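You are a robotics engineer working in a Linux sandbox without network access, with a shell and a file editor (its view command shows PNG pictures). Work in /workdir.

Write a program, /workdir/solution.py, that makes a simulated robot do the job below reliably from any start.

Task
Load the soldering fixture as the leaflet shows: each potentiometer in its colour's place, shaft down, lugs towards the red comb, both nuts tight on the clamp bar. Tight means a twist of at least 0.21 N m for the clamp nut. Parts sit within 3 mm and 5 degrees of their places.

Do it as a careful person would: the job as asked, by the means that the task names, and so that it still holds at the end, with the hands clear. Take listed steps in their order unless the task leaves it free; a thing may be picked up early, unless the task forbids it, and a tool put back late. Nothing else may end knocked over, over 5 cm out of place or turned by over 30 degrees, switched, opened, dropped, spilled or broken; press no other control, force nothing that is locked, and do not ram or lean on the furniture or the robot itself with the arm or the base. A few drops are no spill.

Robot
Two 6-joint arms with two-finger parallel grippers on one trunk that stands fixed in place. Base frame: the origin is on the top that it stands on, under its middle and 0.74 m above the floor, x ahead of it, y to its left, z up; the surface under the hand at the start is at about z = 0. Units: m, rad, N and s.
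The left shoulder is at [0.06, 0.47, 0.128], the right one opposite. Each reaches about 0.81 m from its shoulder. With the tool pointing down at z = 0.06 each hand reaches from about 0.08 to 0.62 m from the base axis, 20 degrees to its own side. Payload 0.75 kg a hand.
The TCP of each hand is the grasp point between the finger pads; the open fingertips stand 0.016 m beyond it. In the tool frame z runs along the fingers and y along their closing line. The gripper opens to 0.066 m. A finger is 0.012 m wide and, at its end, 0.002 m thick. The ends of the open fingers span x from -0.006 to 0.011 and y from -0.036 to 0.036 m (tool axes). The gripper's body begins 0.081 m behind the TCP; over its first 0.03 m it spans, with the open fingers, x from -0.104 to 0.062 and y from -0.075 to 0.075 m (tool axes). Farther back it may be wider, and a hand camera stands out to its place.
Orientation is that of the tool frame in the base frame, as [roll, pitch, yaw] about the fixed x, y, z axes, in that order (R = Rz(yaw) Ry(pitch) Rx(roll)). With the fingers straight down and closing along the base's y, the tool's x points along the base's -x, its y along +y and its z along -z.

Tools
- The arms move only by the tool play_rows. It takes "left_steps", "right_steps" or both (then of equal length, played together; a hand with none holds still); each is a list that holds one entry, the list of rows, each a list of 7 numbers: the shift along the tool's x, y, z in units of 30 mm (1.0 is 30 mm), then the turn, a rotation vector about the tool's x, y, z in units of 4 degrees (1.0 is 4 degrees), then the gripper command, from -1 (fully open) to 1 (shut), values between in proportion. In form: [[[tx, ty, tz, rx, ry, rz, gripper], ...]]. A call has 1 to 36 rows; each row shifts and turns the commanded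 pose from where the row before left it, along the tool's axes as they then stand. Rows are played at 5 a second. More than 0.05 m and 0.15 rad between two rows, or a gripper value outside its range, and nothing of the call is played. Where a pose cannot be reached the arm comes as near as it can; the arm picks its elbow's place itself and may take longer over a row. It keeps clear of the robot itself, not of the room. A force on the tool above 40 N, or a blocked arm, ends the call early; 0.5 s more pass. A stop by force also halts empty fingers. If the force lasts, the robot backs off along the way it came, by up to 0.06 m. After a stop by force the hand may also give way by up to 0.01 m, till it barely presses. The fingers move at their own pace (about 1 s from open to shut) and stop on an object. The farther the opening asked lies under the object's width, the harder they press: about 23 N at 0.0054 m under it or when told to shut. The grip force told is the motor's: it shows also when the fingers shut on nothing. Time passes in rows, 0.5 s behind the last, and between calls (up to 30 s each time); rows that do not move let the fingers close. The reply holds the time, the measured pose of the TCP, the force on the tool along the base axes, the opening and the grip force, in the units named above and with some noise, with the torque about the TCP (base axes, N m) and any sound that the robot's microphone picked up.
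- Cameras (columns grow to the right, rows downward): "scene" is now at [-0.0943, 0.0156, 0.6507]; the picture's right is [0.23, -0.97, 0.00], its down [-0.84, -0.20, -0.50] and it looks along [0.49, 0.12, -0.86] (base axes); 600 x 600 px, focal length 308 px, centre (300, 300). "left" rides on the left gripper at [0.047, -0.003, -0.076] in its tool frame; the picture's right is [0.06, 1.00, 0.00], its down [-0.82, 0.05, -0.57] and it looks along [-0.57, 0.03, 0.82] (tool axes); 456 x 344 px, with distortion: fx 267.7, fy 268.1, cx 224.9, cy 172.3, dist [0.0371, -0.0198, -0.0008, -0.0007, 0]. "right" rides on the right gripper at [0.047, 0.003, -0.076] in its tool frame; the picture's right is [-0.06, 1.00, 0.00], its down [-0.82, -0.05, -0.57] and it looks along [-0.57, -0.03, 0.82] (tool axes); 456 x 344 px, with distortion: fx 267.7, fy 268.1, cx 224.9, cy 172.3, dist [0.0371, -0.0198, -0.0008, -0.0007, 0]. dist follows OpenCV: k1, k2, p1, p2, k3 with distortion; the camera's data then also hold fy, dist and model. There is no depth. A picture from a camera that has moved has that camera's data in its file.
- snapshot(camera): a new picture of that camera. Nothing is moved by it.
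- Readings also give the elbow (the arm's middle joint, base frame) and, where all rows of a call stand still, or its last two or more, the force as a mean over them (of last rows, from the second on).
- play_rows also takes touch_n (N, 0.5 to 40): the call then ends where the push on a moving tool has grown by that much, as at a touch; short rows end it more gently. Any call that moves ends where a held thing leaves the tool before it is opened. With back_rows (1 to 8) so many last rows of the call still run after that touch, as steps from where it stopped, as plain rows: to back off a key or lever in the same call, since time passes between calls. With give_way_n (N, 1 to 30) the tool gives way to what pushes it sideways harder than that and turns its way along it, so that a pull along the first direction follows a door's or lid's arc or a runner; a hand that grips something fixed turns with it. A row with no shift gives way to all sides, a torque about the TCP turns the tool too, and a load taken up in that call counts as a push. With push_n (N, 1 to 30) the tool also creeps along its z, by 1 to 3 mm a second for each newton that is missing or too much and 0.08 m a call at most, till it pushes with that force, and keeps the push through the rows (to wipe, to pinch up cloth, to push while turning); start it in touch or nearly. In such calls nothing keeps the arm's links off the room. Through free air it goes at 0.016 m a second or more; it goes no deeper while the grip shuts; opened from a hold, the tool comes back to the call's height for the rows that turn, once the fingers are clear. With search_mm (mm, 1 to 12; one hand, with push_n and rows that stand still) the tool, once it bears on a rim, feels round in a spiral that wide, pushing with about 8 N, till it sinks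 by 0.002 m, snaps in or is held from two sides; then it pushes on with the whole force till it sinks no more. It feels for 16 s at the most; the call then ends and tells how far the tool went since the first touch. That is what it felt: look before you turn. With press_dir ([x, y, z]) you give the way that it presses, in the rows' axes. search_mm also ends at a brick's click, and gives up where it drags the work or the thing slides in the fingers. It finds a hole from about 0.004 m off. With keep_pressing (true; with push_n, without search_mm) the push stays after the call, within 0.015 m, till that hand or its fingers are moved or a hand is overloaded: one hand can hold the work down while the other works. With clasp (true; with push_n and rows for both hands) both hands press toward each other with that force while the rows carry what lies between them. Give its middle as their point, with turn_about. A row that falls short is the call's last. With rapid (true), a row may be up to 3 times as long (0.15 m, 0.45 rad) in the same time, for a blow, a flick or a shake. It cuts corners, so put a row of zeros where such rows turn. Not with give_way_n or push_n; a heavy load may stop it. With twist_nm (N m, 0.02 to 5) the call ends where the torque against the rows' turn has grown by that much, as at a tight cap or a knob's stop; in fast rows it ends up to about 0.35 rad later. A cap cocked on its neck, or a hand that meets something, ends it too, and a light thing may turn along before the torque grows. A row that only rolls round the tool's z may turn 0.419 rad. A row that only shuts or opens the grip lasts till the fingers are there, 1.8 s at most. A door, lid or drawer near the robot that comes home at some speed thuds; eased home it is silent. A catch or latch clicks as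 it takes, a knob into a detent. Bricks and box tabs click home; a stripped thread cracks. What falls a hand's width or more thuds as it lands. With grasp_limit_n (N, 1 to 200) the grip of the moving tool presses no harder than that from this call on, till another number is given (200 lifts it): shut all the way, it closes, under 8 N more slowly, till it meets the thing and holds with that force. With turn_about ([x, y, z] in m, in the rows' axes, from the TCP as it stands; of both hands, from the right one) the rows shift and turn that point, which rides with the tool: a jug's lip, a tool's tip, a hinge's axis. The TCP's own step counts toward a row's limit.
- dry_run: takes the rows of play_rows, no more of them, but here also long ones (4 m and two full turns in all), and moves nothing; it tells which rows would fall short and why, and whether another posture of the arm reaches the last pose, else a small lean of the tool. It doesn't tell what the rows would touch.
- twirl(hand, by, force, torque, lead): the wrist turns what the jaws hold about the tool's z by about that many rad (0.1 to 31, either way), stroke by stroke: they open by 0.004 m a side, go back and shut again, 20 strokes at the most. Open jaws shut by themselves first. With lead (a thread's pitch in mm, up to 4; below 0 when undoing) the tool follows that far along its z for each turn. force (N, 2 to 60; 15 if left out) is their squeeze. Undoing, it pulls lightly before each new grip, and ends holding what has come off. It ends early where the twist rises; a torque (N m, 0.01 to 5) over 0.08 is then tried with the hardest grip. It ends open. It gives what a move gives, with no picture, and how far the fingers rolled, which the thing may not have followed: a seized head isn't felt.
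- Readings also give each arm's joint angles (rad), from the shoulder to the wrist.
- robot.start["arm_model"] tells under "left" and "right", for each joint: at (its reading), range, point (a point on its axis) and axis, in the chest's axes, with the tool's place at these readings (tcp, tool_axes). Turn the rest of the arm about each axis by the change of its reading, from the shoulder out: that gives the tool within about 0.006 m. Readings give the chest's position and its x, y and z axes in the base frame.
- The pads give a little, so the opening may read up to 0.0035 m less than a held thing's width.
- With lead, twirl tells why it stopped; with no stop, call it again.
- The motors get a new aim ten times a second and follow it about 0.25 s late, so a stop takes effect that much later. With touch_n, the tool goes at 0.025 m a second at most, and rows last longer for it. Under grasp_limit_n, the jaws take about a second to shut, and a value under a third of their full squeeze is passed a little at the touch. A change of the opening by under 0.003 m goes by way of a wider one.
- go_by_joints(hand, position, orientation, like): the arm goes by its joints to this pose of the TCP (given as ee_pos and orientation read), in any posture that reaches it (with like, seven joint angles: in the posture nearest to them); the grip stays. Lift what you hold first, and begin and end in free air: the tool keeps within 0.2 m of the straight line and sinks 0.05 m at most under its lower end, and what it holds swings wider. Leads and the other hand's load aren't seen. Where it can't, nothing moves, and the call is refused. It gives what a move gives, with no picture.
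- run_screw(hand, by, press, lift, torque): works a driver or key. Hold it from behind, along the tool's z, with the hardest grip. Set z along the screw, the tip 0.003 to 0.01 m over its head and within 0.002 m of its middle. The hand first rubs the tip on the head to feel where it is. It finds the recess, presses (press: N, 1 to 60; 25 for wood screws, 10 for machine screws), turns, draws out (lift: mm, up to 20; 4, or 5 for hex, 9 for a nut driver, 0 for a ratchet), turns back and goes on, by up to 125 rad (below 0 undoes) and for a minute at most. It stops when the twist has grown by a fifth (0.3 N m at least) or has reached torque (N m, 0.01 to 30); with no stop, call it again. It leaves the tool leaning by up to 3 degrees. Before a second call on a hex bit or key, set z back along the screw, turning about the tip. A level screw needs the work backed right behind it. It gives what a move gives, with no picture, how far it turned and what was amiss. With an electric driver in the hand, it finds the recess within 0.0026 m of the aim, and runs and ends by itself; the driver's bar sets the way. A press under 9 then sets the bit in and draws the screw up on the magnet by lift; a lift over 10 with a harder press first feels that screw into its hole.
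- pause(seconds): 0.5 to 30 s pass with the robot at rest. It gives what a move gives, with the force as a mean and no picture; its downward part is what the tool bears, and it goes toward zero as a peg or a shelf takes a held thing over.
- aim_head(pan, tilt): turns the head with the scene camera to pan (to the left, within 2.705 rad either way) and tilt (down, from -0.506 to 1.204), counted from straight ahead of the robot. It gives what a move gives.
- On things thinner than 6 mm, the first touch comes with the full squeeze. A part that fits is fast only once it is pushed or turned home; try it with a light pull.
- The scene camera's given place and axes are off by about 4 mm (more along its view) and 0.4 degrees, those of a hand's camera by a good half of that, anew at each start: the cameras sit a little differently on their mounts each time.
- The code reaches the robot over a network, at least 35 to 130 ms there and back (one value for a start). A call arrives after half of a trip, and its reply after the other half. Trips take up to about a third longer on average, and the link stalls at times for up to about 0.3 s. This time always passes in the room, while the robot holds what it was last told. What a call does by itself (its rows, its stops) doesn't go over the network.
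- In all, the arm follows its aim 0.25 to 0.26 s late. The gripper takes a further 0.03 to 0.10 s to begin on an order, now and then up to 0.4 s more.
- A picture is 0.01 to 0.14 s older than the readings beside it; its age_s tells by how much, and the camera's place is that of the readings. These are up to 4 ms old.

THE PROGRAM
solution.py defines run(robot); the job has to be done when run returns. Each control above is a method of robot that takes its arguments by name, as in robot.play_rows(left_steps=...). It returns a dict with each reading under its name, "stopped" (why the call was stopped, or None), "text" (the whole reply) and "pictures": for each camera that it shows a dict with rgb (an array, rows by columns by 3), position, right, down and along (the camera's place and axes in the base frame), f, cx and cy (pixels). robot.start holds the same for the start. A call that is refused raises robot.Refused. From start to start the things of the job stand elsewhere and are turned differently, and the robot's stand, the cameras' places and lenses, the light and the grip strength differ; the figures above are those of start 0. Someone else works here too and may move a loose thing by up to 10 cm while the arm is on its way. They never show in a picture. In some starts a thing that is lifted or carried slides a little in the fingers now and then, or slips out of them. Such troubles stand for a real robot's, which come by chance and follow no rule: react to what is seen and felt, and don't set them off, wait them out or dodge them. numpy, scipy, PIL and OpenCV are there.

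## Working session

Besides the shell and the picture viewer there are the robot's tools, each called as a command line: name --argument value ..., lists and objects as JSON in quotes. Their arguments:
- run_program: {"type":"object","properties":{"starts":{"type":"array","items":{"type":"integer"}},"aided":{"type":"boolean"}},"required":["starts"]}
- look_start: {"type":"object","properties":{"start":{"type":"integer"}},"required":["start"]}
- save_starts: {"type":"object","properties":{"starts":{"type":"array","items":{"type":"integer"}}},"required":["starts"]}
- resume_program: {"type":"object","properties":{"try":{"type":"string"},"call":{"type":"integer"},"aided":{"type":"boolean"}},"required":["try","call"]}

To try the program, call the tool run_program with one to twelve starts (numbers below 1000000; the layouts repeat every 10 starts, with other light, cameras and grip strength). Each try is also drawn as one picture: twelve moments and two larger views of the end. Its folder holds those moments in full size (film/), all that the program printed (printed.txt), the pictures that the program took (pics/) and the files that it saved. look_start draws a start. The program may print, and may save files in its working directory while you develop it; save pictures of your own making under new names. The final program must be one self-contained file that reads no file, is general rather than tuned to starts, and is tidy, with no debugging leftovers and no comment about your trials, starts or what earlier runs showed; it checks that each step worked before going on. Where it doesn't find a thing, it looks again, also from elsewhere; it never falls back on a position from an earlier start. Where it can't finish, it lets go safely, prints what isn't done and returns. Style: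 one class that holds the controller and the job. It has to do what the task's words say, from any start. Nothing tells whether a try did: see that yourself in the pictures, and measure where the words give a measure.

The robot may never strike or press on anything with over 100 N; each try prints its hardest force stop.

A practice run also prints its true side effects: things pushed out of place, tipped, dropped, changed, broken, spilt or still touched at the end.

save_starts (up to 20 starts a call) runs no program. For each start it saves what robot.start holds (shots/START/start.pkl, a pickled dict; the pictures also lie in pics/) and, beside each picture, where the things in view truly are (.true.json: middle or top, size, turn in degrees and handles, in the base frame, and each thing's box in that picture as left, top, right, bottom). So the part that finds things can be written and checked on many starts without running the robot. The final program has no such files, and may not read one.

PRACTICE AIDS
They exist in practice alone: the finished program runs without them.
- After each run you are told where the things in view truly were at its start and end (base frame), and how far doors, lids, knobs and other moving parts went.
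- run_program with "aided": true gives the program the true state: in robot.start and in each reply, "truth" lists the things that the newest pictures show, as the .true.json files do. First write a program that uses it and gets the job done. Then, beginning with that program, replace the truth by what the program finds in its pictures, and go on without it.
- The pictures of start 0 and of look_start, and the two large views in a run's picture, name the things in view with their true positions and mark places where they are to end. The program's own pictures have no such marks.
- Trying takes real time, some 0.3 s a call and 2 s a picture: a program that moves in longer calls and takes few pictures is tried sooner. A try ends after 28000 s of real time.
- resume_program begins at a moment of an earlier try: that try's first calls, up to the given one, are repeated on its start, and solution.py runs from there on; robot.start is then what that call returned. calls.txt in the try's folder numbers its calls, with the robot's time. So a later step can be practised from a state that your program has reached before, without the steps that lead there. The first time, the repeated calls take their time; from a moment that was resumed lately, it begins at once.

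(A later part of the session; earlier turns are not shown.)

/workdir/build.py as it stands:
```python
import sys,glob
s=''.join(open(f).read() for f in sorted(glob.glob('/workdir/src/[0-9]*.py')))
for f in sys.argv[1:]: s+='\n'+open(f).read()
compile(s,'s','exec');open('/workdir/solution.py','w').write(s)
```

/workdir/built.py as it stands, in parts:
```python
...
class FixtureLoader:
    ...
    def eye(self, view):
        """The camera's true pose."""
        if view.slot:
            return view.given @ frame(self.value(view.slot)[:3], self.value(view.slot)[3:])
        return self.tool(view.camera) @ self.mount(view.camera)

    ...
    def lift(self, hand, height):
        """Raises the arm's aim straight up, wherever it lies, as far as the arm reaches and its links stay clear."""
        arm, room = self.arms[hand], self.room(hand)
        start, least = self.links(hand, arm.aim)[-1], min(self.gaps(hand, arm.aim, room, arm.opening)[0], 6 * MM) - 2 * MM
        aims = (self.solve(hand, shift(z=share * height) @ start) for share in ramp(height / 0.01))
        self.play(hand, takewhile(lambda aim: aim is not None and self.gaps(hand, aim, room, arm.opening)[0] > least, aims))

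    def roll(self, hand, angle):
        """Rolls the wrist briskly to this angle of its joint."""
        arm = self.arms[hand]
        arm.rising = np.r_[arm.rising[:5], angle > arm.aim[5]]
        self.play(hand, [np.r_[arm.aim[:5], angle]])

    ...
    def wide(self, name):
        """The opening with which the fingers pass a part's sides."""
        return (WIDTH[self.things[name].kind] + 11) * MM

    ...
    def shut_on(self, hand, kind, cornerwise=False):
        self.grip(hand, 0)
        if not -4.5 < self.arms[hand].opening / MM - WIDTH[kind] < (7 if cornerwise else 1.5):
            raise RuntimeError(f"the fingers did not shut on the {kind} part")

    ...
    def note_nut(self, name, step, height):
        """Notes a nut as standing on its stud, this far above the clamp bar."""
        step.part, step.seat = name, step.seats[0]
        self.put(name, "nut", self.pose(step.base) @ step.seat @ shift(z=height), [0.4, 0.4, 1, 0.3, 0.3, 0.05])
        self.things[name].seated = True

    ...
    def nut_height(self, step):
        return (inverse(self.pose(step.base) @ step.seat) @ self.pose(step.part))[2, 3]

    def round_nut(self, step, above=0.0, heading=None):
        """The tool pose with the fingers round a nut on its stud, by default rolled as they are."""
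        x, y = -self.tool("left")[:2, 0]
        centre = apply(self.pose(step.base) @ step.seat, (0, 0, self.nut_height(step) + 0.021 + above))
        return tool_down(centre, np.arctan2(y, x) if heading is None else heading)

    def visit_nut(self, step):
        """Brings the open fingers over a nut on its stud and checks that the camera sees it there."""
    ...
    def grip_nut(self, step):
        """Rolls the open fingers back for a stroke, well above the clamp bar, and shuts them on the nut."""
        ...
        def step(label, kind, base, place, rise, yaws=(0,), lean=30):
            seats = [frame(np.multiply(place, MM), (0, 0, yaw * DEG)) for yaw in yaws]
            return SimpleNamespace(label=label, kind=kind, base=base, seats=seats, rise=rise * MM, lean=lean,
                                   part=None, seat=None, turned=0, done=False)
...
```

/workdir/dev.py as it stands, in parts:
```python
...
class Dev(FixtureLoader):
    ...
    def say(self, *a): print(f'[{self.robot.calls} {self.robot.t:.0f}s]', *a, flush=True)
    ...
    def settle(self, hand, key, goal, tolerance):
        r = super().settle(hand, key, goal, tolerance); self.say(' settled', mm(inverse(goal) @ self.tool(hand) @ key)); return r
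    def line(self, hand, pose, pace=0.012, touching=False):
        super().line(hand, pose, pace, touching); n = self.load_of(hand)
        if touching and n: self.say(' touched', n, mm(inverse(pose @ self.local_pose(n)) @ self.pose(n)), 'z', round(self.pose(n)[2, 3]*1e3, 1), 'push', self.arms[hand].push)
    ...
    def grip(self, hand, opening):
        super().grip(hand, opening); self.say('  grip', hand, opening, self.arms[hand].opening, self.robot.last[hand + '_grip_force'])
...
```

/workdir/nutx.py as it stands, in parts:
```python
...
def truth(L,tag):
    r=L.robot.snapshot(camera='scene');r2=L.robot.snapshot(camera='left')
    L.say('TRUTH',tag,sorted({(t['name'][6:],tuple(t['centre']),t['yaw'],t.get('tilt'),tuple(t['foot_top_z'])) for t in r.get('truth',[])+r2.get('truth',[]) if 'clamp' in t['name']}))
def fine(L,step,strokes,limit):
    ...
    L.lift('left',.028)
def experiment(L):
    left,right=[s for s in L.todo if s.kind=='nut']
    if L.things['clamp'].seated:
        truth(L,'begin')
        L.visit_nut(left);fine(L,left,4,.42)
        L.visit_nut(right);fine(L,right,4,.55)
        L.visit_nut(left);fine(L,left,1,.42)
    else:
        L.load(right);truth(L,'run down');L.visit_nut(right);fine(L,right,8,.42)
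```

View /workdir/tmp/a.png

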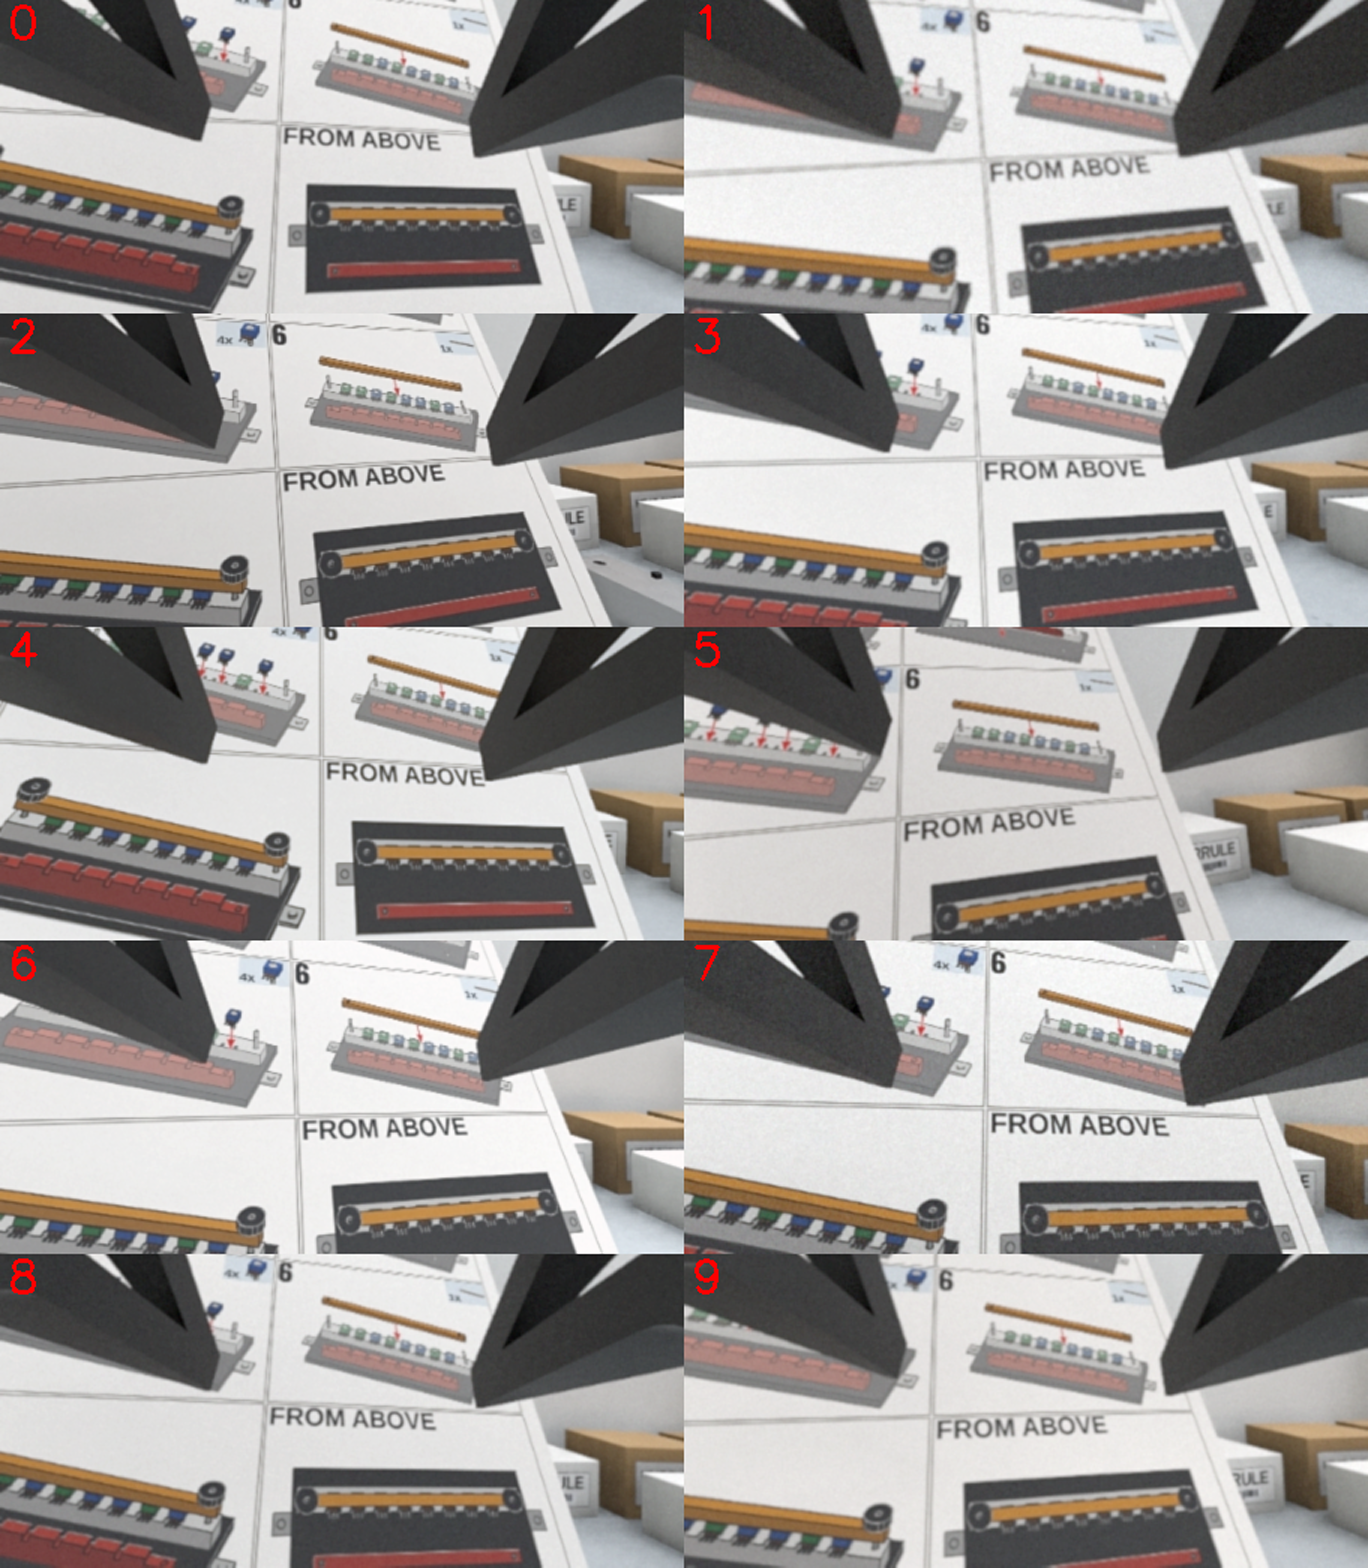

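```bash
cd /workdir && python - <<'EOF'
s=open('nutx.py').read()
s=s[:s.index('def experiment')]+'''def part(L,step,steps,limit):
    arm=L.arms['left'];L.visit_nut(step);L.note_nut(step.part,step,0)
    L.grip_nut(step);seen=[];stop=False
    for k in range(steps):
        L.roll('left',arm.aim[5]+.22);seen.append('%.2f/%.1f'%(arm.twist,arm.opening*1e3))
        if arm.twist>limit: stop=True;break
    L.say('FINE',step.label,' '.join(seen));L.grip('left',L.wide(step.part));L.lift('left',.028);truth(L,'stroke');return stop
def experiment(L):
    left,right=[s for s in L.todo if s.kind=='nut']
    for n in (left,right):
        L.visit_nut(n);fine(L,n,1,.42)
    for n in (left,right): part(L,n,7,.45)
    todo=[left,right]
    for _ in range(8):
        for n in list(todo):
            if part(L,n,4,.45): todo.remove(n)
'''
open('nutx.py','w').write(s)
EOF
python build.py dev.py nutx.py
```

```text
(no output)
```

resume_program --try "026_start31" --call 583 --aided true

```text
start 31: the program ran to its end; ended at 1212 s after 221 calls; force stops 0; side effects: none; picture: runs/032_start31/film.png
truly, at the start (base frame, m): nest bar middle [0.224, -0.045, 0.013], turned 4.0 degrees; clamp bar middle [0.252, -0.11, 0.007], turned 0.0 degrees; lead comb middle [0.315, -0.159, 0.014], turned -4.0 degrees; green potentiometer middle [0.193, 0.241, 0.016], turned -79.0 degrees; green potentiometer middle [0.412, 0.235, 0.016], turned -93.0 degrees; blue potentiometer middle [0.292, 0.531, 0.016], turned 51.0 degrees; green potentiometer middle [0.197, 0.316, 0.016], turned 99.0 degrees; blue potentiometer middle [0.348, 0.576, 0.016], turned -82.0 degrees; blue potentiometer middle [0.154, 0.377, 0.016], turned 43.0 degrees; green potentiometer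 middle [0.199, 0.165, 0.016], turned -40.0 degrees; blue potentiometer middle [0.377, 0.332, 0.016], turned -28.0 degrees; clamp nut middle [0.375, 0.018, 0.008], turned -26.0 degrees; clamp nut middle [0.364, 0.128, 0.008], turned 135.0 degrees; thumb nut middle [0.403, -0.418, 0.008], turned 90.0 degrees; thumb nut middle [0.338, -0.418, 0.008], turned 90.0 degrees; potentiometer rack middle [0.288, 0.455, 0.012], turned -90.0 degrees
truly, at the end (base frame, m): nest bar middle [0.299, 0.18, 0.025], turned -90.0 degrees; clamp bar middle [0.298, 0.18, 0.053], turned -90.0 degrees; lead comb middle [0.233, 0.18, 0.026], turned -90.0 degrees; blue potentiometer middle [0.293, 0.134, 0.03], turned -90.0 degrees; green potentiometer middle [0.293, 0.102, 0.03], turned -90.0 degrees; blue potentiometer middle [0.293, 0.071, 0.03], turned -90.0 degrees; blue potentiometer middle [0.293, 0.164, 0.03], turned -90.0 degrees; clamp nut middle [0.298, 0.038, 0.067], turned 52.0 degrees; clamp nut middle [0.298, 0.322, 0.067], turned -162.0 degrees; spacer middle [0.273, -0.418, 0.017], turned 90.0 degrees; thumb nut middle [0.338, -0.418, 0.008], turned 90.0 degrees; dimmer board middle [0.308, -0.315, 0.029], turned 0.0 degrees; thumb nut middle [0.403, -0.418, 0.008], turned 90.0 degrees; spacer middle [0.208, -0.418, 0.017], turned 90.0 degrees; fixture leaflet middle [0.571, 0.189, 0.133], turned -87.0 degrees; dimmer panel middle [0.398, -0.61, 0.024], turned -90.0 degrees
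```

```bash
cd /workdir && for r in runs/032*; do echo == $r; cat $r/out.txt | grep -h "FINE\|TRUTH" | sed 's/0\.298, //g' | cut -c1-300; done
```

```text
== runs/032_start31
[613 985s] FINE the left nut 0.02/28.8 0.02/28.8 0.06/28.8 0.02/28.8 0.02/28.8 0.04/28.8 0.00/28.8 0.00/28.8 0.04/28.8 0.00/28.8 0.01/28.8 0.06/28.8 0.00/28.8 0.04/28.8 0.02/28.8 0.03/28.8 0.03/28.8 0.05/28.5 0.05/28.5 0.08/28.5 0.01/28.2 0.02/28.2
[616 986s] TRUTH stroke [('bar', (0.18, 0.053), -90.0, 0, (0.046, 0.06)), ('nut', (0.038, 0.068), -127.0, 0, (0.061, 0.076)), ('nut', (0.322, 0.068), 65.0, 0, (0.061, 0.076))]
[648 1019s] FINE the right nut 0.01/26.9 0.03/26.9 0.01/26.9 0.03/26.9 0.03/26.9 0.02/26.9 0.04/26.9 0.03/26.9 0.05/26.9 0.02/26.9 0.00/26.9 0.07/26.9 0.06/26.9 0.04/26.9 0.07/26.9 0.02/26.9 0.02/26.9 0.04/26.9 0.03/26.9 0.04/26.9 0.03/26.9 0.04/26.9
[651 1020s] TRUTH stroke [('bar', (0.18, 0.053), -90.0, 0, (0.046, 0.06)), ('nut', (0.038, 0.068), -43.0, 0, (0.06, 0.075)), ('nut', (0.322, 0.068), 65.0, 0, (0.061, 0.076))]
[666 1040s] FINE the left nut 0.01/28.8 0.03/28.8 0.04/28.8 0.01/28.8 0.03/28.8 0.01/28.8 0.04/28.8
[670 1043s] TRUTH stroke [('bar', (0.18, 0.053), -90.0, 0, (0.046, 0.06)), ('nut', (0.038, 0.068), -43.0, 0, (0.06, 0.075)), ('nut', (0.322, 0.068), -22.0, 0, (0.06, 0.075))]
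[683 1060s] FINE the right nut 0.02/27.2 0.03/27.2 0.03/27.2 0.02/27.2 0.06/27.2 0.08/27.2 0.07/27.2
[687 1062s] TRUTH stroke [('bar', (0.18, 0.053), -90.0, 0, (0.046, 0.06)), ('nut', (0.038, 0.067), -127.0, 0, (0.06, 0.075)), ('nut', (0.322, 0.068), -22.0, 0, (0.06, 0.075))]
[698 1077s] FINE the left nut 0.03/28.8 0.07/28.8 0.02/28.8 0.02/28.8
[702 1080s] TRUTH stroke [('bar', (0.18, 0.053), -90.0, 0, (0.046, 0.06)), ('nut', (0.038, 0.067), -127.0, 0, (0.06, 0.075)), ('nut', (0.322, 0.068), -72.0, 0, (0.06, 0.075))]
[712 1096s] FINE the right nut 0.02/26.9 0.06/26.9 0.00/26.9 0.06/26.9
[716 1098s] TRUTH stroke [('bar', (0.18, 0.053), -90.0, 0, (0.046, 0.06)), ('nut', (0.038, 0.067), -177.0, 0, (0.06, 0.075)), ('nut', (0.322, 0.068), -72.0, 0, (0.06, 0.075))]
[727 1115s] FINE the left nut 0.05/28.8 0.06/28.8 0.06/28.8 0.08/28.8
[731 1118s] TRUTH stroke [('bar', (0.18, 0.053), -90.0, 0, (0.046, 0.06)), ('nut', (0.038, 0.067), -177.0, 0, (0.06, 0.075)), ('nut', (0.322, 0.067), -121.0, 0, (0.06, 0.075))]
[741 1133s] FINE the right nut 0.05/27.2 0.05/27.2 0.08/27.2 0.11/27.2
[745 1136s] TRUTH stroke [('bar', (0.18, 0.053), -90.0, 0, (0.046, 0.06)), ('nut', (0.038, 0.067), 136.0, 0, (0.06, 0.075)), ('nut', (0.322, 0.067), -121.0, 0, (0.06, 0.075))]
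[756 1152s] FINE the left nut 0.16/29.1 0.22/29.1 0.25/29.1 0.12/28.2
[760 1154s] TRUTH stroke [('bar', (0.18, 0.053), -90.0, 0, (0.046, 0.06)), ('nut', (0.038, 0.067), 136.0, 0, (0.06, 0.075)), ('nut', (0.322, 0.067), -153.0, 0, (0.06, 0.075))]
[770 1170s] FINE the right nut 0.20/26.9 0.21/26.9 0.22/26.9 0.25/26.9
[774 1172s] TRUTH stroke [('bar', (0.18, 0.053), -90.0, 0, (0.046, 0.06)), ('nut', (0.038, 0.067), 94.0, 0, (0.06, 0.075)), ('nut', (0.322, 0.067), -153.0, 0, (0.06, 0.075))]
[783 1187s] FINE the left nut 0.34/26.9 0.56/27.2
[787 1190s] TRUTH stroke [('bar', (0.18, 0.053), -90.0, 0, (0.046, 0.06)), ('nut', (0.038, 0.067), 94.0, 0, (0.06, 0.075)), ('nut', (0.322, 0.067), -162.0, 0, (0.06, 0.075))]
[800 1209s] FINE the right nut 0.31/26.9 0.40/26.9 0.43/26.9 0.53/26.9
[804 1212s] TRUTH stroke [('bar', (0.18, 0.053), -90.0, 0, (0.046, 0.06)), ('nut', (0.038, 0.067), 52.0, 0, (0.06, 0.075)), ('nut', (0.322, 0.067), -162.0, 0, (0.06, 0.075))]
```

```bash
cd /workdir && python - <<'EOF'
s=open('nutx.py').read()
s=s[:s.index('def experiment')]+'''def undo(L,step,strokes,slow=True):
    arm=L.arms['left'];L.visit_nut(step)
    for i in range(strokes):
        L.line('left',L.round_nut(step,.006));L.roll('left',2.5);L.line('left',L.round_nut(step,.001),.005)
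        L.settle('left',np.eye(4),L.round_nut(step),[.7,.7,1.2,1,1,10]);L.shut_on('left','nut');seen=[]
        for k in range(14 if slow and not i else 0):
            L.roll('left',arm.aim[5]-.22);seen.append('%.2f/%.1f'%(arm.twist,arm.opening*1e3))
        L.roll('left',-2.5);L.grip('left',L.wide(step.part));L.say('FINE undo',step.label,' '.join(seen))
        L.note_nut(step.part,step,L.nut_height(step)+.0008)
    L.lift('left',.028);truth(L,'undone')
def experiment(L):
    left,right=[s for s in L.todo if s.kind=='nut']
    for n in (left,right):
        L.visit_nut(n);fine(L,n,1,.42)
    part(L,left,15,.45);part(L,right,15,.45)
    part(L,left,8,.5);part(L,right,8,.5);part(L,left,2,.5)
    undo(L,right,1)
    part(L,left,16,.45)
    undo(L,left,1)
    part(L,right,22,.45)
'''
open('nutx.py','w').write(s)
EOF
python build.py dev.py nutx.py
```

```text
(no output)
```

resume_program --try "026_start31" --call 583 --aided true

```text
start 31: the program ran to its end; ended at 1251 s after 273 calls; force stops 0; side effects: none; picture: runs/033_start31/film.png
truly, at the start (base frame, m): nest bar middle [0.224, -0.045, 0.013], turned 4.0 degrees; clamp bar middle [0.252, -0.11, 0.007], turned 0.0 degrees; lead comb middle [0.315, -0.159, 0.014], turned -4.0 degrees; green potentiometer middle [0.193, 0.241, 0.016], turned -79.0 degrees; green potentiometer middle [0.412, 0.235, 0.016], turned -93.0 degrees; blue potentiometer middle [0.292, 0.531, 0.016], turned 51.0 degrees; green potentiometer middle [0.197, 0.316, 0.016], turned 99.0 degrees; blue potentiometer middle [0.348, 0.576, 0.016], turned -82.0 degrees; blue potentiometer middle [0.154, 0.377, 0.016], turned 43.0 degrees; green potentiometer middle [0.199, 0.165, 0.016], turned -40.0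 degrees; blue potentiometer middle [0.377, 0.332, 0.016], turned -28.0 degrees; clamp nut middle [0.375, 0.018, 0.008], turned -26.0 degrees; clamp nut middle [0.364, 0.128, 0.008], turned 135.0 degrees; thumb nut middle [0.403, -0.418, 0.008], turned 90.0 degrees; thumb nut middle [0.338, -0.418, 0.008], turned 90.0 degrees; potentiometer rack middle [0.288, 0.455, 0.012], turned -90.0 degrees
truly, at the end (base frame, m): nest bar middle [0.299, 0.18, 0.025], turned -90.0 degrees; clamp bar middle [0.298, 0.18, 0.053], turned -90.0 degrees; lead comb middle [0.233, 0.18, 0.026], turned -90.0 degrees; blue potentiometer middle [0.292, 0.134, 0.03], turned -90.0 degrees; green potentiometer middle [0.292, 0.102, 0.03], turned -90.0 degrees; blue potentiometer middle [0.293, 0.071, 0.03], turned -90.0 degrees; blue potentiometer middle [0.293, 0.164, 0.03], turned -90.0 degrees; clamp nut middle [0.298, 0.038, 0.067], turned 117.0 degrees; clamp nut middle [0.298, 0.322, 0.068], turned 38.0 degrees; spacer middle [0.273, -0.418, 0.017], turned 90.0 degrees; thumb nut middle [0.338, -0.418, 0.008], turned 90.0 degrees; dimmer board middle [0.308, -0.315, 0.029], turned 0.0 degrees; thumb nut middle [0.403, -0.418, 0.008], turned 90.0 degrees; spacer middle [0.208, -0.418, 0.017], turned 90.0 degrees; fixture leaflet middle [0.571, 0.189, 0.133], turned -87.0 degrees; dimmer panel middle [0.398, -0.61, 0.024], turned -90.0 degrees
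```

```bash
cd /workdir && for r in runs/033*; do echo == $r; cat $r/out.txt | grep -h "FINE\|TRUTH" | sed 's/0\.298, //g' | cut -c1-300|tail -n +5; done
```

```text
== runs/033_start31
[670 1044s] FINE the left nut 0.06/28.8 0.07/28.8 0.06/28.8 0.03/28.8 0.04/28.8 0.03/28.8 0.00/28.8 0.02/28.8 0.03/28.8 0.03/28.8 0.03/28.8 0.02/28.8 0.06/28.8 0.03/28.8 0.05/28.8
[674 1046s] TRUTH stroke [('bar', (0.18, 0.053), -90.0, 0, (0.046, 0.06)), ('nut', (0.038, 0.068), -43.0, 0, (0.06, 0.075)), ('nut', (0.322, 0.067), -124.0, 0, (0.06, 0.075))]
[699 1073s] FINE the right nut 0.02/27.2 0.03/27.2 0.07/27.2 0.03/27.2 0.05/27.2 0.05/27.2 0.02/27.2 0.04/27.2 0.08/27.2 0.08/27.2 0.10/27.2 0.04/26.9 0.07/26.9 0.09/26.9 0.12/26.9
[703 1075s] TRUTH stroke [('bar', (0.18, 0.053), -90.0, 0, (0.046, 0.06)), ('nut', (0.038, 0.067), 134.0, 0, (0.06, 0.075)), ('nut', (0.322, 0.067), -124.0, 0, (0.06, 0.075))]
[716 1091s] FINE the left nut 0.16/28.8 0.27/28.8 0.30/29.1 0.11/28.5 0.39/26.9 0.52/26.9
[720 1093s] TRUTH stroke [('bar', (0.18, 0.053), -90.0, 0, (0.046, 0.06)), ('nut', (0.038, 0.067), 134.0, 0, (0.06, 0.075)), ('nut', (0.322, 0.067), -170.0, 0, (0.06, 0.075))]
[736 1113s] FINE the right nut 0.24/26.9 0.25/26.9 0.26/26.9 0.36/26.9 0.39/26.9 0.42/26.9 0.46/26.9 0.55/26.9
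[740 1116s] TRUTH stroke [('bar', (0.18, 0.053), -90.0, 0, (0.046, 0.06)), ('nut', (0.038, 0.067), 48.0, 0, (0.06, 0.075)), ('nut', (0.322, 0.067), -170.0, 0, (0.06, 0.075))]
[749 1130s] FINE the left nut 0.25/29.1 0.04/27.2
[753 1132s] TRUTH stroke [('bar', (0.18, 0.053), -90.0, 0, (0.046, 0.06)), ('nut', (0.038, 0.067), 48.0, 0, (0.06, 0.075)), ('nut', (0.322, 0.067), -170.0, 0, (0.06, 0.075))]
[778 1162s] FINE undo the right nut -0.36/27.2 -0.43/27.2 -0.36/27.2 -0.34/27.2 -0.26/27.2 -0.27/27.2 -0.24/27.2 -0.26/27.2 -0.20/27.2 -0.18/27.2 -0.11/27.2 -0.13/27.2 -0.09/27.2 -0.07/27.2
[781 1163s] TRUTH undone [('bar', (0.18, 0.053), -90.0, 0, (0.046, 0.06)), ('nut', (0.038, 0.068), -40.0, 0, (0.06, 0.075)), ('nut', (0.322, 0.067), -170.0, 0, (0.06, 0.075))]
[795 1184s] FINE the left nut 0.11/28.8 0.20/28.8 0.31/28.8 0.21/28.8 0.25/27.2 0.45/26.9 0.52/27.2
[799 1187s] TRUTH stroke [('bar', (0.18, 0.053), -90.0, 0, (0.046, 0.06)), ('nut', (0.038, 0.068), -40.0, 0, (0.06, 0.075)), ('nut', (0.322, 0.067), 135.0, 0, (0.06, 0.075))]
[822 1212s] FINE undo the left nut -0.11/28.5 -0.46/26.9 -0.34/26.9 -0.22/26.9 -0.10/26.9 -0.07/26.9 -0.08/26.9 -0.08/26.9 0.01/26.9 0.02/26.9 -0.03/26.9 0.01/26.9 -0.05/26.9 -0.09/26.9
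[825 1214s] TRUTH undone [('bar', (0.18, 0.053), -90.0, 0, (0.046, 0.06)), ('nut', (0.038, 0.068), -40.0, 0, (0.06, 0.075)), ('nut', (0.322, 0.068), 38.0, 0, (0.06, 0.075))]
[852 1248s] FINE the right nut 0.02/27.2 0.04/27.2 0.05/27.2 0.01/27.2 0.03/27.2 0.04/27.2 0.01/27.2 0.06/27.2 0.04/27.2 0.03/27.2 0.07/27.2 0.05/26.9 0.04/26.9 0.06/26.9 0.10/26.9 0.14/26.9 0.39/27.2 0.04/28.2 0.22/25.9 0.53/25.0
[856 1251s] TRUTH stroke [('bar', (0.18, 0.053), -90.0, 0, (0.046, 0.06)), ('nut', (0.038, 0.067), 117.0, 0, (0.06, 0.075)), ('nut', (0.322, 0.068), 38.0, 0, (0.06, 0.075))]
```

```bash
cd /workdir && sed -n 1,135p src/20_class.py; cat ed.py; cat drop.py
```

```text
class FixtureLoader:
    """The controller of both arms and the job."""

    MATCH = 0.55  # the share of an outline that must fit
    TOUCH = 6  # N of upward force that friction alone does not give
    STROKE, TORQUE = 5.0, 0.29  # rad of one stroke on a nut; N m at the wrist, friction included, that make it tight
    ARM_SPREAD = np.r_[np.array([0.7, 0.7, 1.0, 3, 3, 3]) * DEG, [7 * MM] * 3, [0.4 * DEG] * 3]
    PLAY_SPREAD = np.r_[[0.6 * MM] * 3, [0.15 * DEG] * 3]
    MOUNT_SPREAD = np.r_[[2.5 * MM] * 3, [0.25 * DEG] * 3]
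    SCENE_SPREAD = np.r_[4 * MM, 4 * MM, 7 * MM, [0.45 * DEG] * 3]

    UPPER_ARM_BULK = bulk([((-15, -60, -30), (30, 60, 310)), ((0, -55, 270), (95, 55, 330))], 400)
    FOREARM_BULK = bulk([((-35, -45, -20), (35, 45, 330))], 60)
    TRUNK_BULK = bulk([((-55, -55, 0), (55, 55, 25)), ((-55, -36, 0), (36, 36, 115)),
                       ((-105, -30, 90), (-10, 30, 270)), ((-170, -30, 270), (-70, 30, 480))], 30)
    BASE_BULK = bulk([((-105, -48, 0), (105, 48, 20)), ((-48, -105, 0), (48, 105, 20)), ((-80, -80, 0), (80, 80, 20)),
                      ((-195, -60, 0), (72, 60, 80)), ((-50, -75, 0), (50, 75, 150))], 15)
    UNKNOWN_POT_BULK = bulk([((-17, -17, 0), (17, 17, 34))])
    LEAFLET_BULK = bulk([((-218, 0, 0), (218, 120, 307))], 12)
    WALLS_BULK = bulk([((-900, -900, 0), (-460, 900, 900)), ((-900, 375, 0), (900, 900, 900))], 2000)
    CLUTTER_BULK = bulk([((-460, 215, 0), (-335, 375, 50)), ((-345, 300, 0), (-225, 375, 50)), ((240, 305, 0), (350, 375, 50)),
                         ((335, 215, 0), (580, 375, 50)), ((450, -130, 0), (900, 140, 14)), ((461, -120, 0), (900, 130, 45)),
                         ((580, 195, 0), (900, 375, 70)), ((580, 230, 0), (900, 375, 270))], 15)

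    # Points in the tool frame, and how far the robot itself keeps each from the foot of its arm.
    KEEP_OFF = np.array([(0, 38, -31, 150), (0, -38, -31, 150), (64, 24, -78, 118), (64, -24, -78, 118), (-86, 0, -137, 166)]) * MM

    RISING_LAG = np.array([-2.5, 0, -3.5, -2, -3, -1.5]) * 1e-3
    FALLING_LAG = np.array([2.5, 4, 10.5, 3, 5.5, 3]) * 1e-3
    POSTURES = np.array([(-2.2, 2.2), (-1.2, 1.12), (0.55, 2.95), (-2.0, 2.0), (0.3, 2.08), (-2.92, 2.92)])

    def __init__(self, robot):
        self.robot = robot
        self.shapes = part_shapes()
        self.random = np.random.default_rng(0)
        self.state, self.covariance, self.slots = np.zeros(0), np.zeros((0, 0)), {}
        self.things, self.count = {}, 0
        self.surface = pot_surface()
        self.arms = {hand: self.new_arm(hand) for hand in SIDE}
        self.set_slot("scene", self.SCENE_SPREAD)
        self.todo, self.uncalibrated = self.steps(), ["right", "left"]
        self.tried, self.setbacks, self.goal = [], [], np.eye(4)

    # ------------------------------------------------------------------ kinematics

    def new_arm(self, hand):
        start = self.robot.start
        model = start["arm_model"][hand]
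        signs = np.array([-SIDE[hand], 1, 1, -SIDE[hand], 1, -SIDE[hand]])
        joints = [0, 1, 3, 4, 5, 6]
        self.set_slot(hand, self.ARM_SPREAD)
        self.set_slot(hand + " play", self.PLAY_SPREAD)
        self.set_slot(hand + " mount", self.MOUNT_SPREAD)
        q = signs * np.array(start[hand + "_joint angles"])[joints]
        return SimpleNamespace(
            shoulder=np.add(model["point"][1], start["chest position"]), signs=signs, joints=joints,
            q=q, seen_q=q, aim=q, aim_known=False, rising=np.ones(6, bool), learnt=np.zeros(6),
            grip=-1.0, opening=start[hand + "_opening"], push=0.0, twist=0.0,
            mount=inverse(self.read_pose(start, hand)) @ self.picture_pose(start["pictures"][hand]))

    @staticmethod
    def read_pose(reply, hand):
        return frame(reply[hand + "_ee_pos"], Rotation.from_euler("xyz", reply[hand + "_orientation"]).as_rotvec())

    def links(self, hand, q):
        """Frames at the base, shoulder, elbow, forearm, wrist and TCP for these joint angles."""
        base = frame(self.arms[hand].shoulder, (0, 0, q[0]))
        shoulder = base @ spin(y=q[1])
        elbow = shoulder @ frame((ELBOW_OFFSET, 0, UPPER_ARM), (0, q[2], 0))
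        forearm = elbow @ spin(z=q[3])
        wrist = forearm @ frame((0, 0, FOREARM), (0, q[4], 0))
        return base, shoulder, elbow, forearm, wrist, wrist @ frame((0, 0, WRIST_TO_TCP), (0, 0, q[5]))

    def joint_twists(self, hand, q):
        links = self.links(hand, q)
        axes = np.array([link[:3, axis] for link, axis in zip(links, (2, 1, 1, 2, 1, 2))])
        return np.vstack([np.cross([link[:3, 3] for link in links], axes).T, axes.T])

    def solve(self, hand, pose):
        """Joint angles (elbow up, wrist unflipped) that read as this pose, or None out of reach."""
        x, y, z = apply(pose, (0, 0, -WRIST_TO_TCP)) - self.arms[hand].shoulder
        upper, bend = np.hypot(UPPER_ARM, ELBOW_OFFSET), np.arctan2(ELBOW_OFFSET, UPPER_ARM)
        cosine = (x * x + y * y + z * z - upper ** 2 - FOREARM ** 2) / (2 * upper * FOREARM)
        if abs(cosine) > 1:
            return None
        fold = np.arccos(cosine)
        base = np.arctan2(y, x)
        shoulder = np.arctan2(np.hypot(x, y), z) - np.arctan2(FOREARM * np.sin(fold), upper + FOREARM * cosine) - bend
        wrist = inverse(spin(z=base) @ spin(y=shoulder + fold + bend)) @ pose
        return np.array([base, shoulder, fold + bend, np.arctan2(wrist[1, 2], wrist[0, 2]),
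                         np.arccos(np.clip(wrist[2, 2], -1, 1)), np.arctan2(wrist[2, 1], -wrist[2, 0])])

    def footing(self, hand):
        """How the arm stands off the frame that the pictures are measured in."""
        return frame(self.value(hand)[6:9], self.value(hand)[9:])

    def tool(self, hand, q=None):
        """Where the tool truly is at these readings, as far as is known."""
        error, play = self.value(hand), self.value(hand + " play")
        read = self.links(hand, (self.arms[hand].q if q is None else q) + error[:6])[-1]
        return self.footing(hand) @ read @ frame(play[:3], play[3:])

    def joints_for(self, hand, pose):
        """The readings at which the tool truly has this pose, or None."""
        error, play = self.value(hand), self.value(hand + " play")
        q = self.solve(hand, inverse(self.footing(hand)) @ pose @ inverse(frame(play[:3], play[3:])))
        return None if q is None else q - error[:6]

    # ------------------------------------------------------------------ what is known

    def value(self, name):
        return self.state[self.slots[name]]

    def set_slot(self, name, spread):
        """Gives the state a fresh, independent block of unknowns."""
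        if name not in self.slots:
            self.slots[name] = slice(len(self.state), len(self.state) + len(spread))
            self.state = np.pad(self.state, (0, len(spread)))
            self.covariance = np.pad(self.covariance, (0, len(spread)))
        self.state[self.slots[name]] = 0
        self.covariance[self.slots[name]] = self.covariance[:, self.slots[name]] = 0
        self.loosen(name, spread)

    def loosen(self, name, spread, about=None):
        """Adds uncertainty; for a thing it may be given in the axes of a frame that rides on it."""
        root = np.diag(spread) if about is None else adjoint(about) * spread
        self.covariance[self.slots[name], self.slots[name]] += root @ root.T

    def put(self, name, kind, pose, spread, hand=None):
        """Notes a thing at a pose, in the room or in a hand's tool frame; spread is in mm and degrees."""
        self.things[name] = SimpleNamespace(kind=kind, anchor=pose, hand=hand, examined=bool(hand), seated=False)
        self.set_slot(name, in_units(spread))

    def forget(self, name):
        gone = self.slots.pop(name)
def sub(f,a,b,n=1):
    f='/workdir/src/'+f if '/' not in f else f
    s=open(f).read();assert a in s,(f,a);open(f,'w').write(s.replace(a,b) if n==0 else s.replace(a,b,n))

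def cut(f,a,b,new):
    f='/workdir/src/'+f;s=open(f).read();i=s.index(a);j=s.index(b,i) if b else len(s);open(f,'w').write(s[:i]+new+s[j:])
RESUME=None
def true_pots(L):
    return [t for t in L.robot.last_truth if 'potent' in t['name']] if hasattr(L.robot,'last_truth') else []
def report(L,name):
    T=[t for n,k,r in L.robot.log[-1:] for t in r.get('truth',[]) if 'potent' in t['name']]
    P=L.pose(name);c=apply(P,(0,-.006,.016))
    if T:
        t=min(T,key=lambda t:np.linalg.norm(c-t['centre']))
        L.say('TRUTH',name,'est tilt %.1f'%(np.arccos(P[2,2])/DEG),'up',P[2,:3],'yaw %.0f'%(np.arctan2(P[1,0],P[0,0])/DEG),'d',(c-t['centre'])*1e3,'true',t.get('tilt'),t.get('yaw'),t.get('foot_top_z'))
_ident=Dev.identify
def ident(self,views,name):
    r=_ident(self,views,name)
    if r: report(self,name)
    return r
Dev.identify=ident
def toss(L,name,rng):
    if not L.things[name].examined: L.examine(name)
    kind=L.things[name].kind;room=L.room('left',[name,*SIDE])
    takes=L.holds('left',name,L.pose(name),range(len(grasps(kind))),room)
    if not takes: return
    k=min(takes,key=lambda k:takes[k]+3*rng.random());L.pick('left',name,grasps(kind)[k])
    for spot in L.spots(name,'left')[:60]:
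        for _ in range(10):
            T=tool_down((*spot[:2,3],rng.uniform(.045,.07)),rng.uniform(0,6.28),rng.uniform(-.7,.7))
            q=L.reach('left',T)
            if q is not None and np.all(L.gaps('left',q,L.room('left'),.03,name)>(.02,.02,.012)):
                L.travel('left',T);L.grip('left',.03);L.forget(name);L.lift('left',.04);return
    raise RuntimeError('no spot')
def experiment(L):
    print('wall',time.strftime('%X'));rng=np.random.default_rng(int(abs(L.robot.start['left_ee_pos'][0])*1e4))
    L.find_fixture()
    while L.uncalibrated: L.advance()
    for k in range(8):
        try:
            names=[n for n in L.loose(*COLOURS) if not L.on_fixture(n)]
            toss(L,names[0],rng)
        except RuntimeError as e: print('trouble(toss):',e);L.recover()
        if k%4==3: L.recover()
    try: L.work()
    except (RuntimeError, L.robot.Refused) as e: print('trouble:',e)
    L.finish();print('wall',time.strftime('%X'))
```

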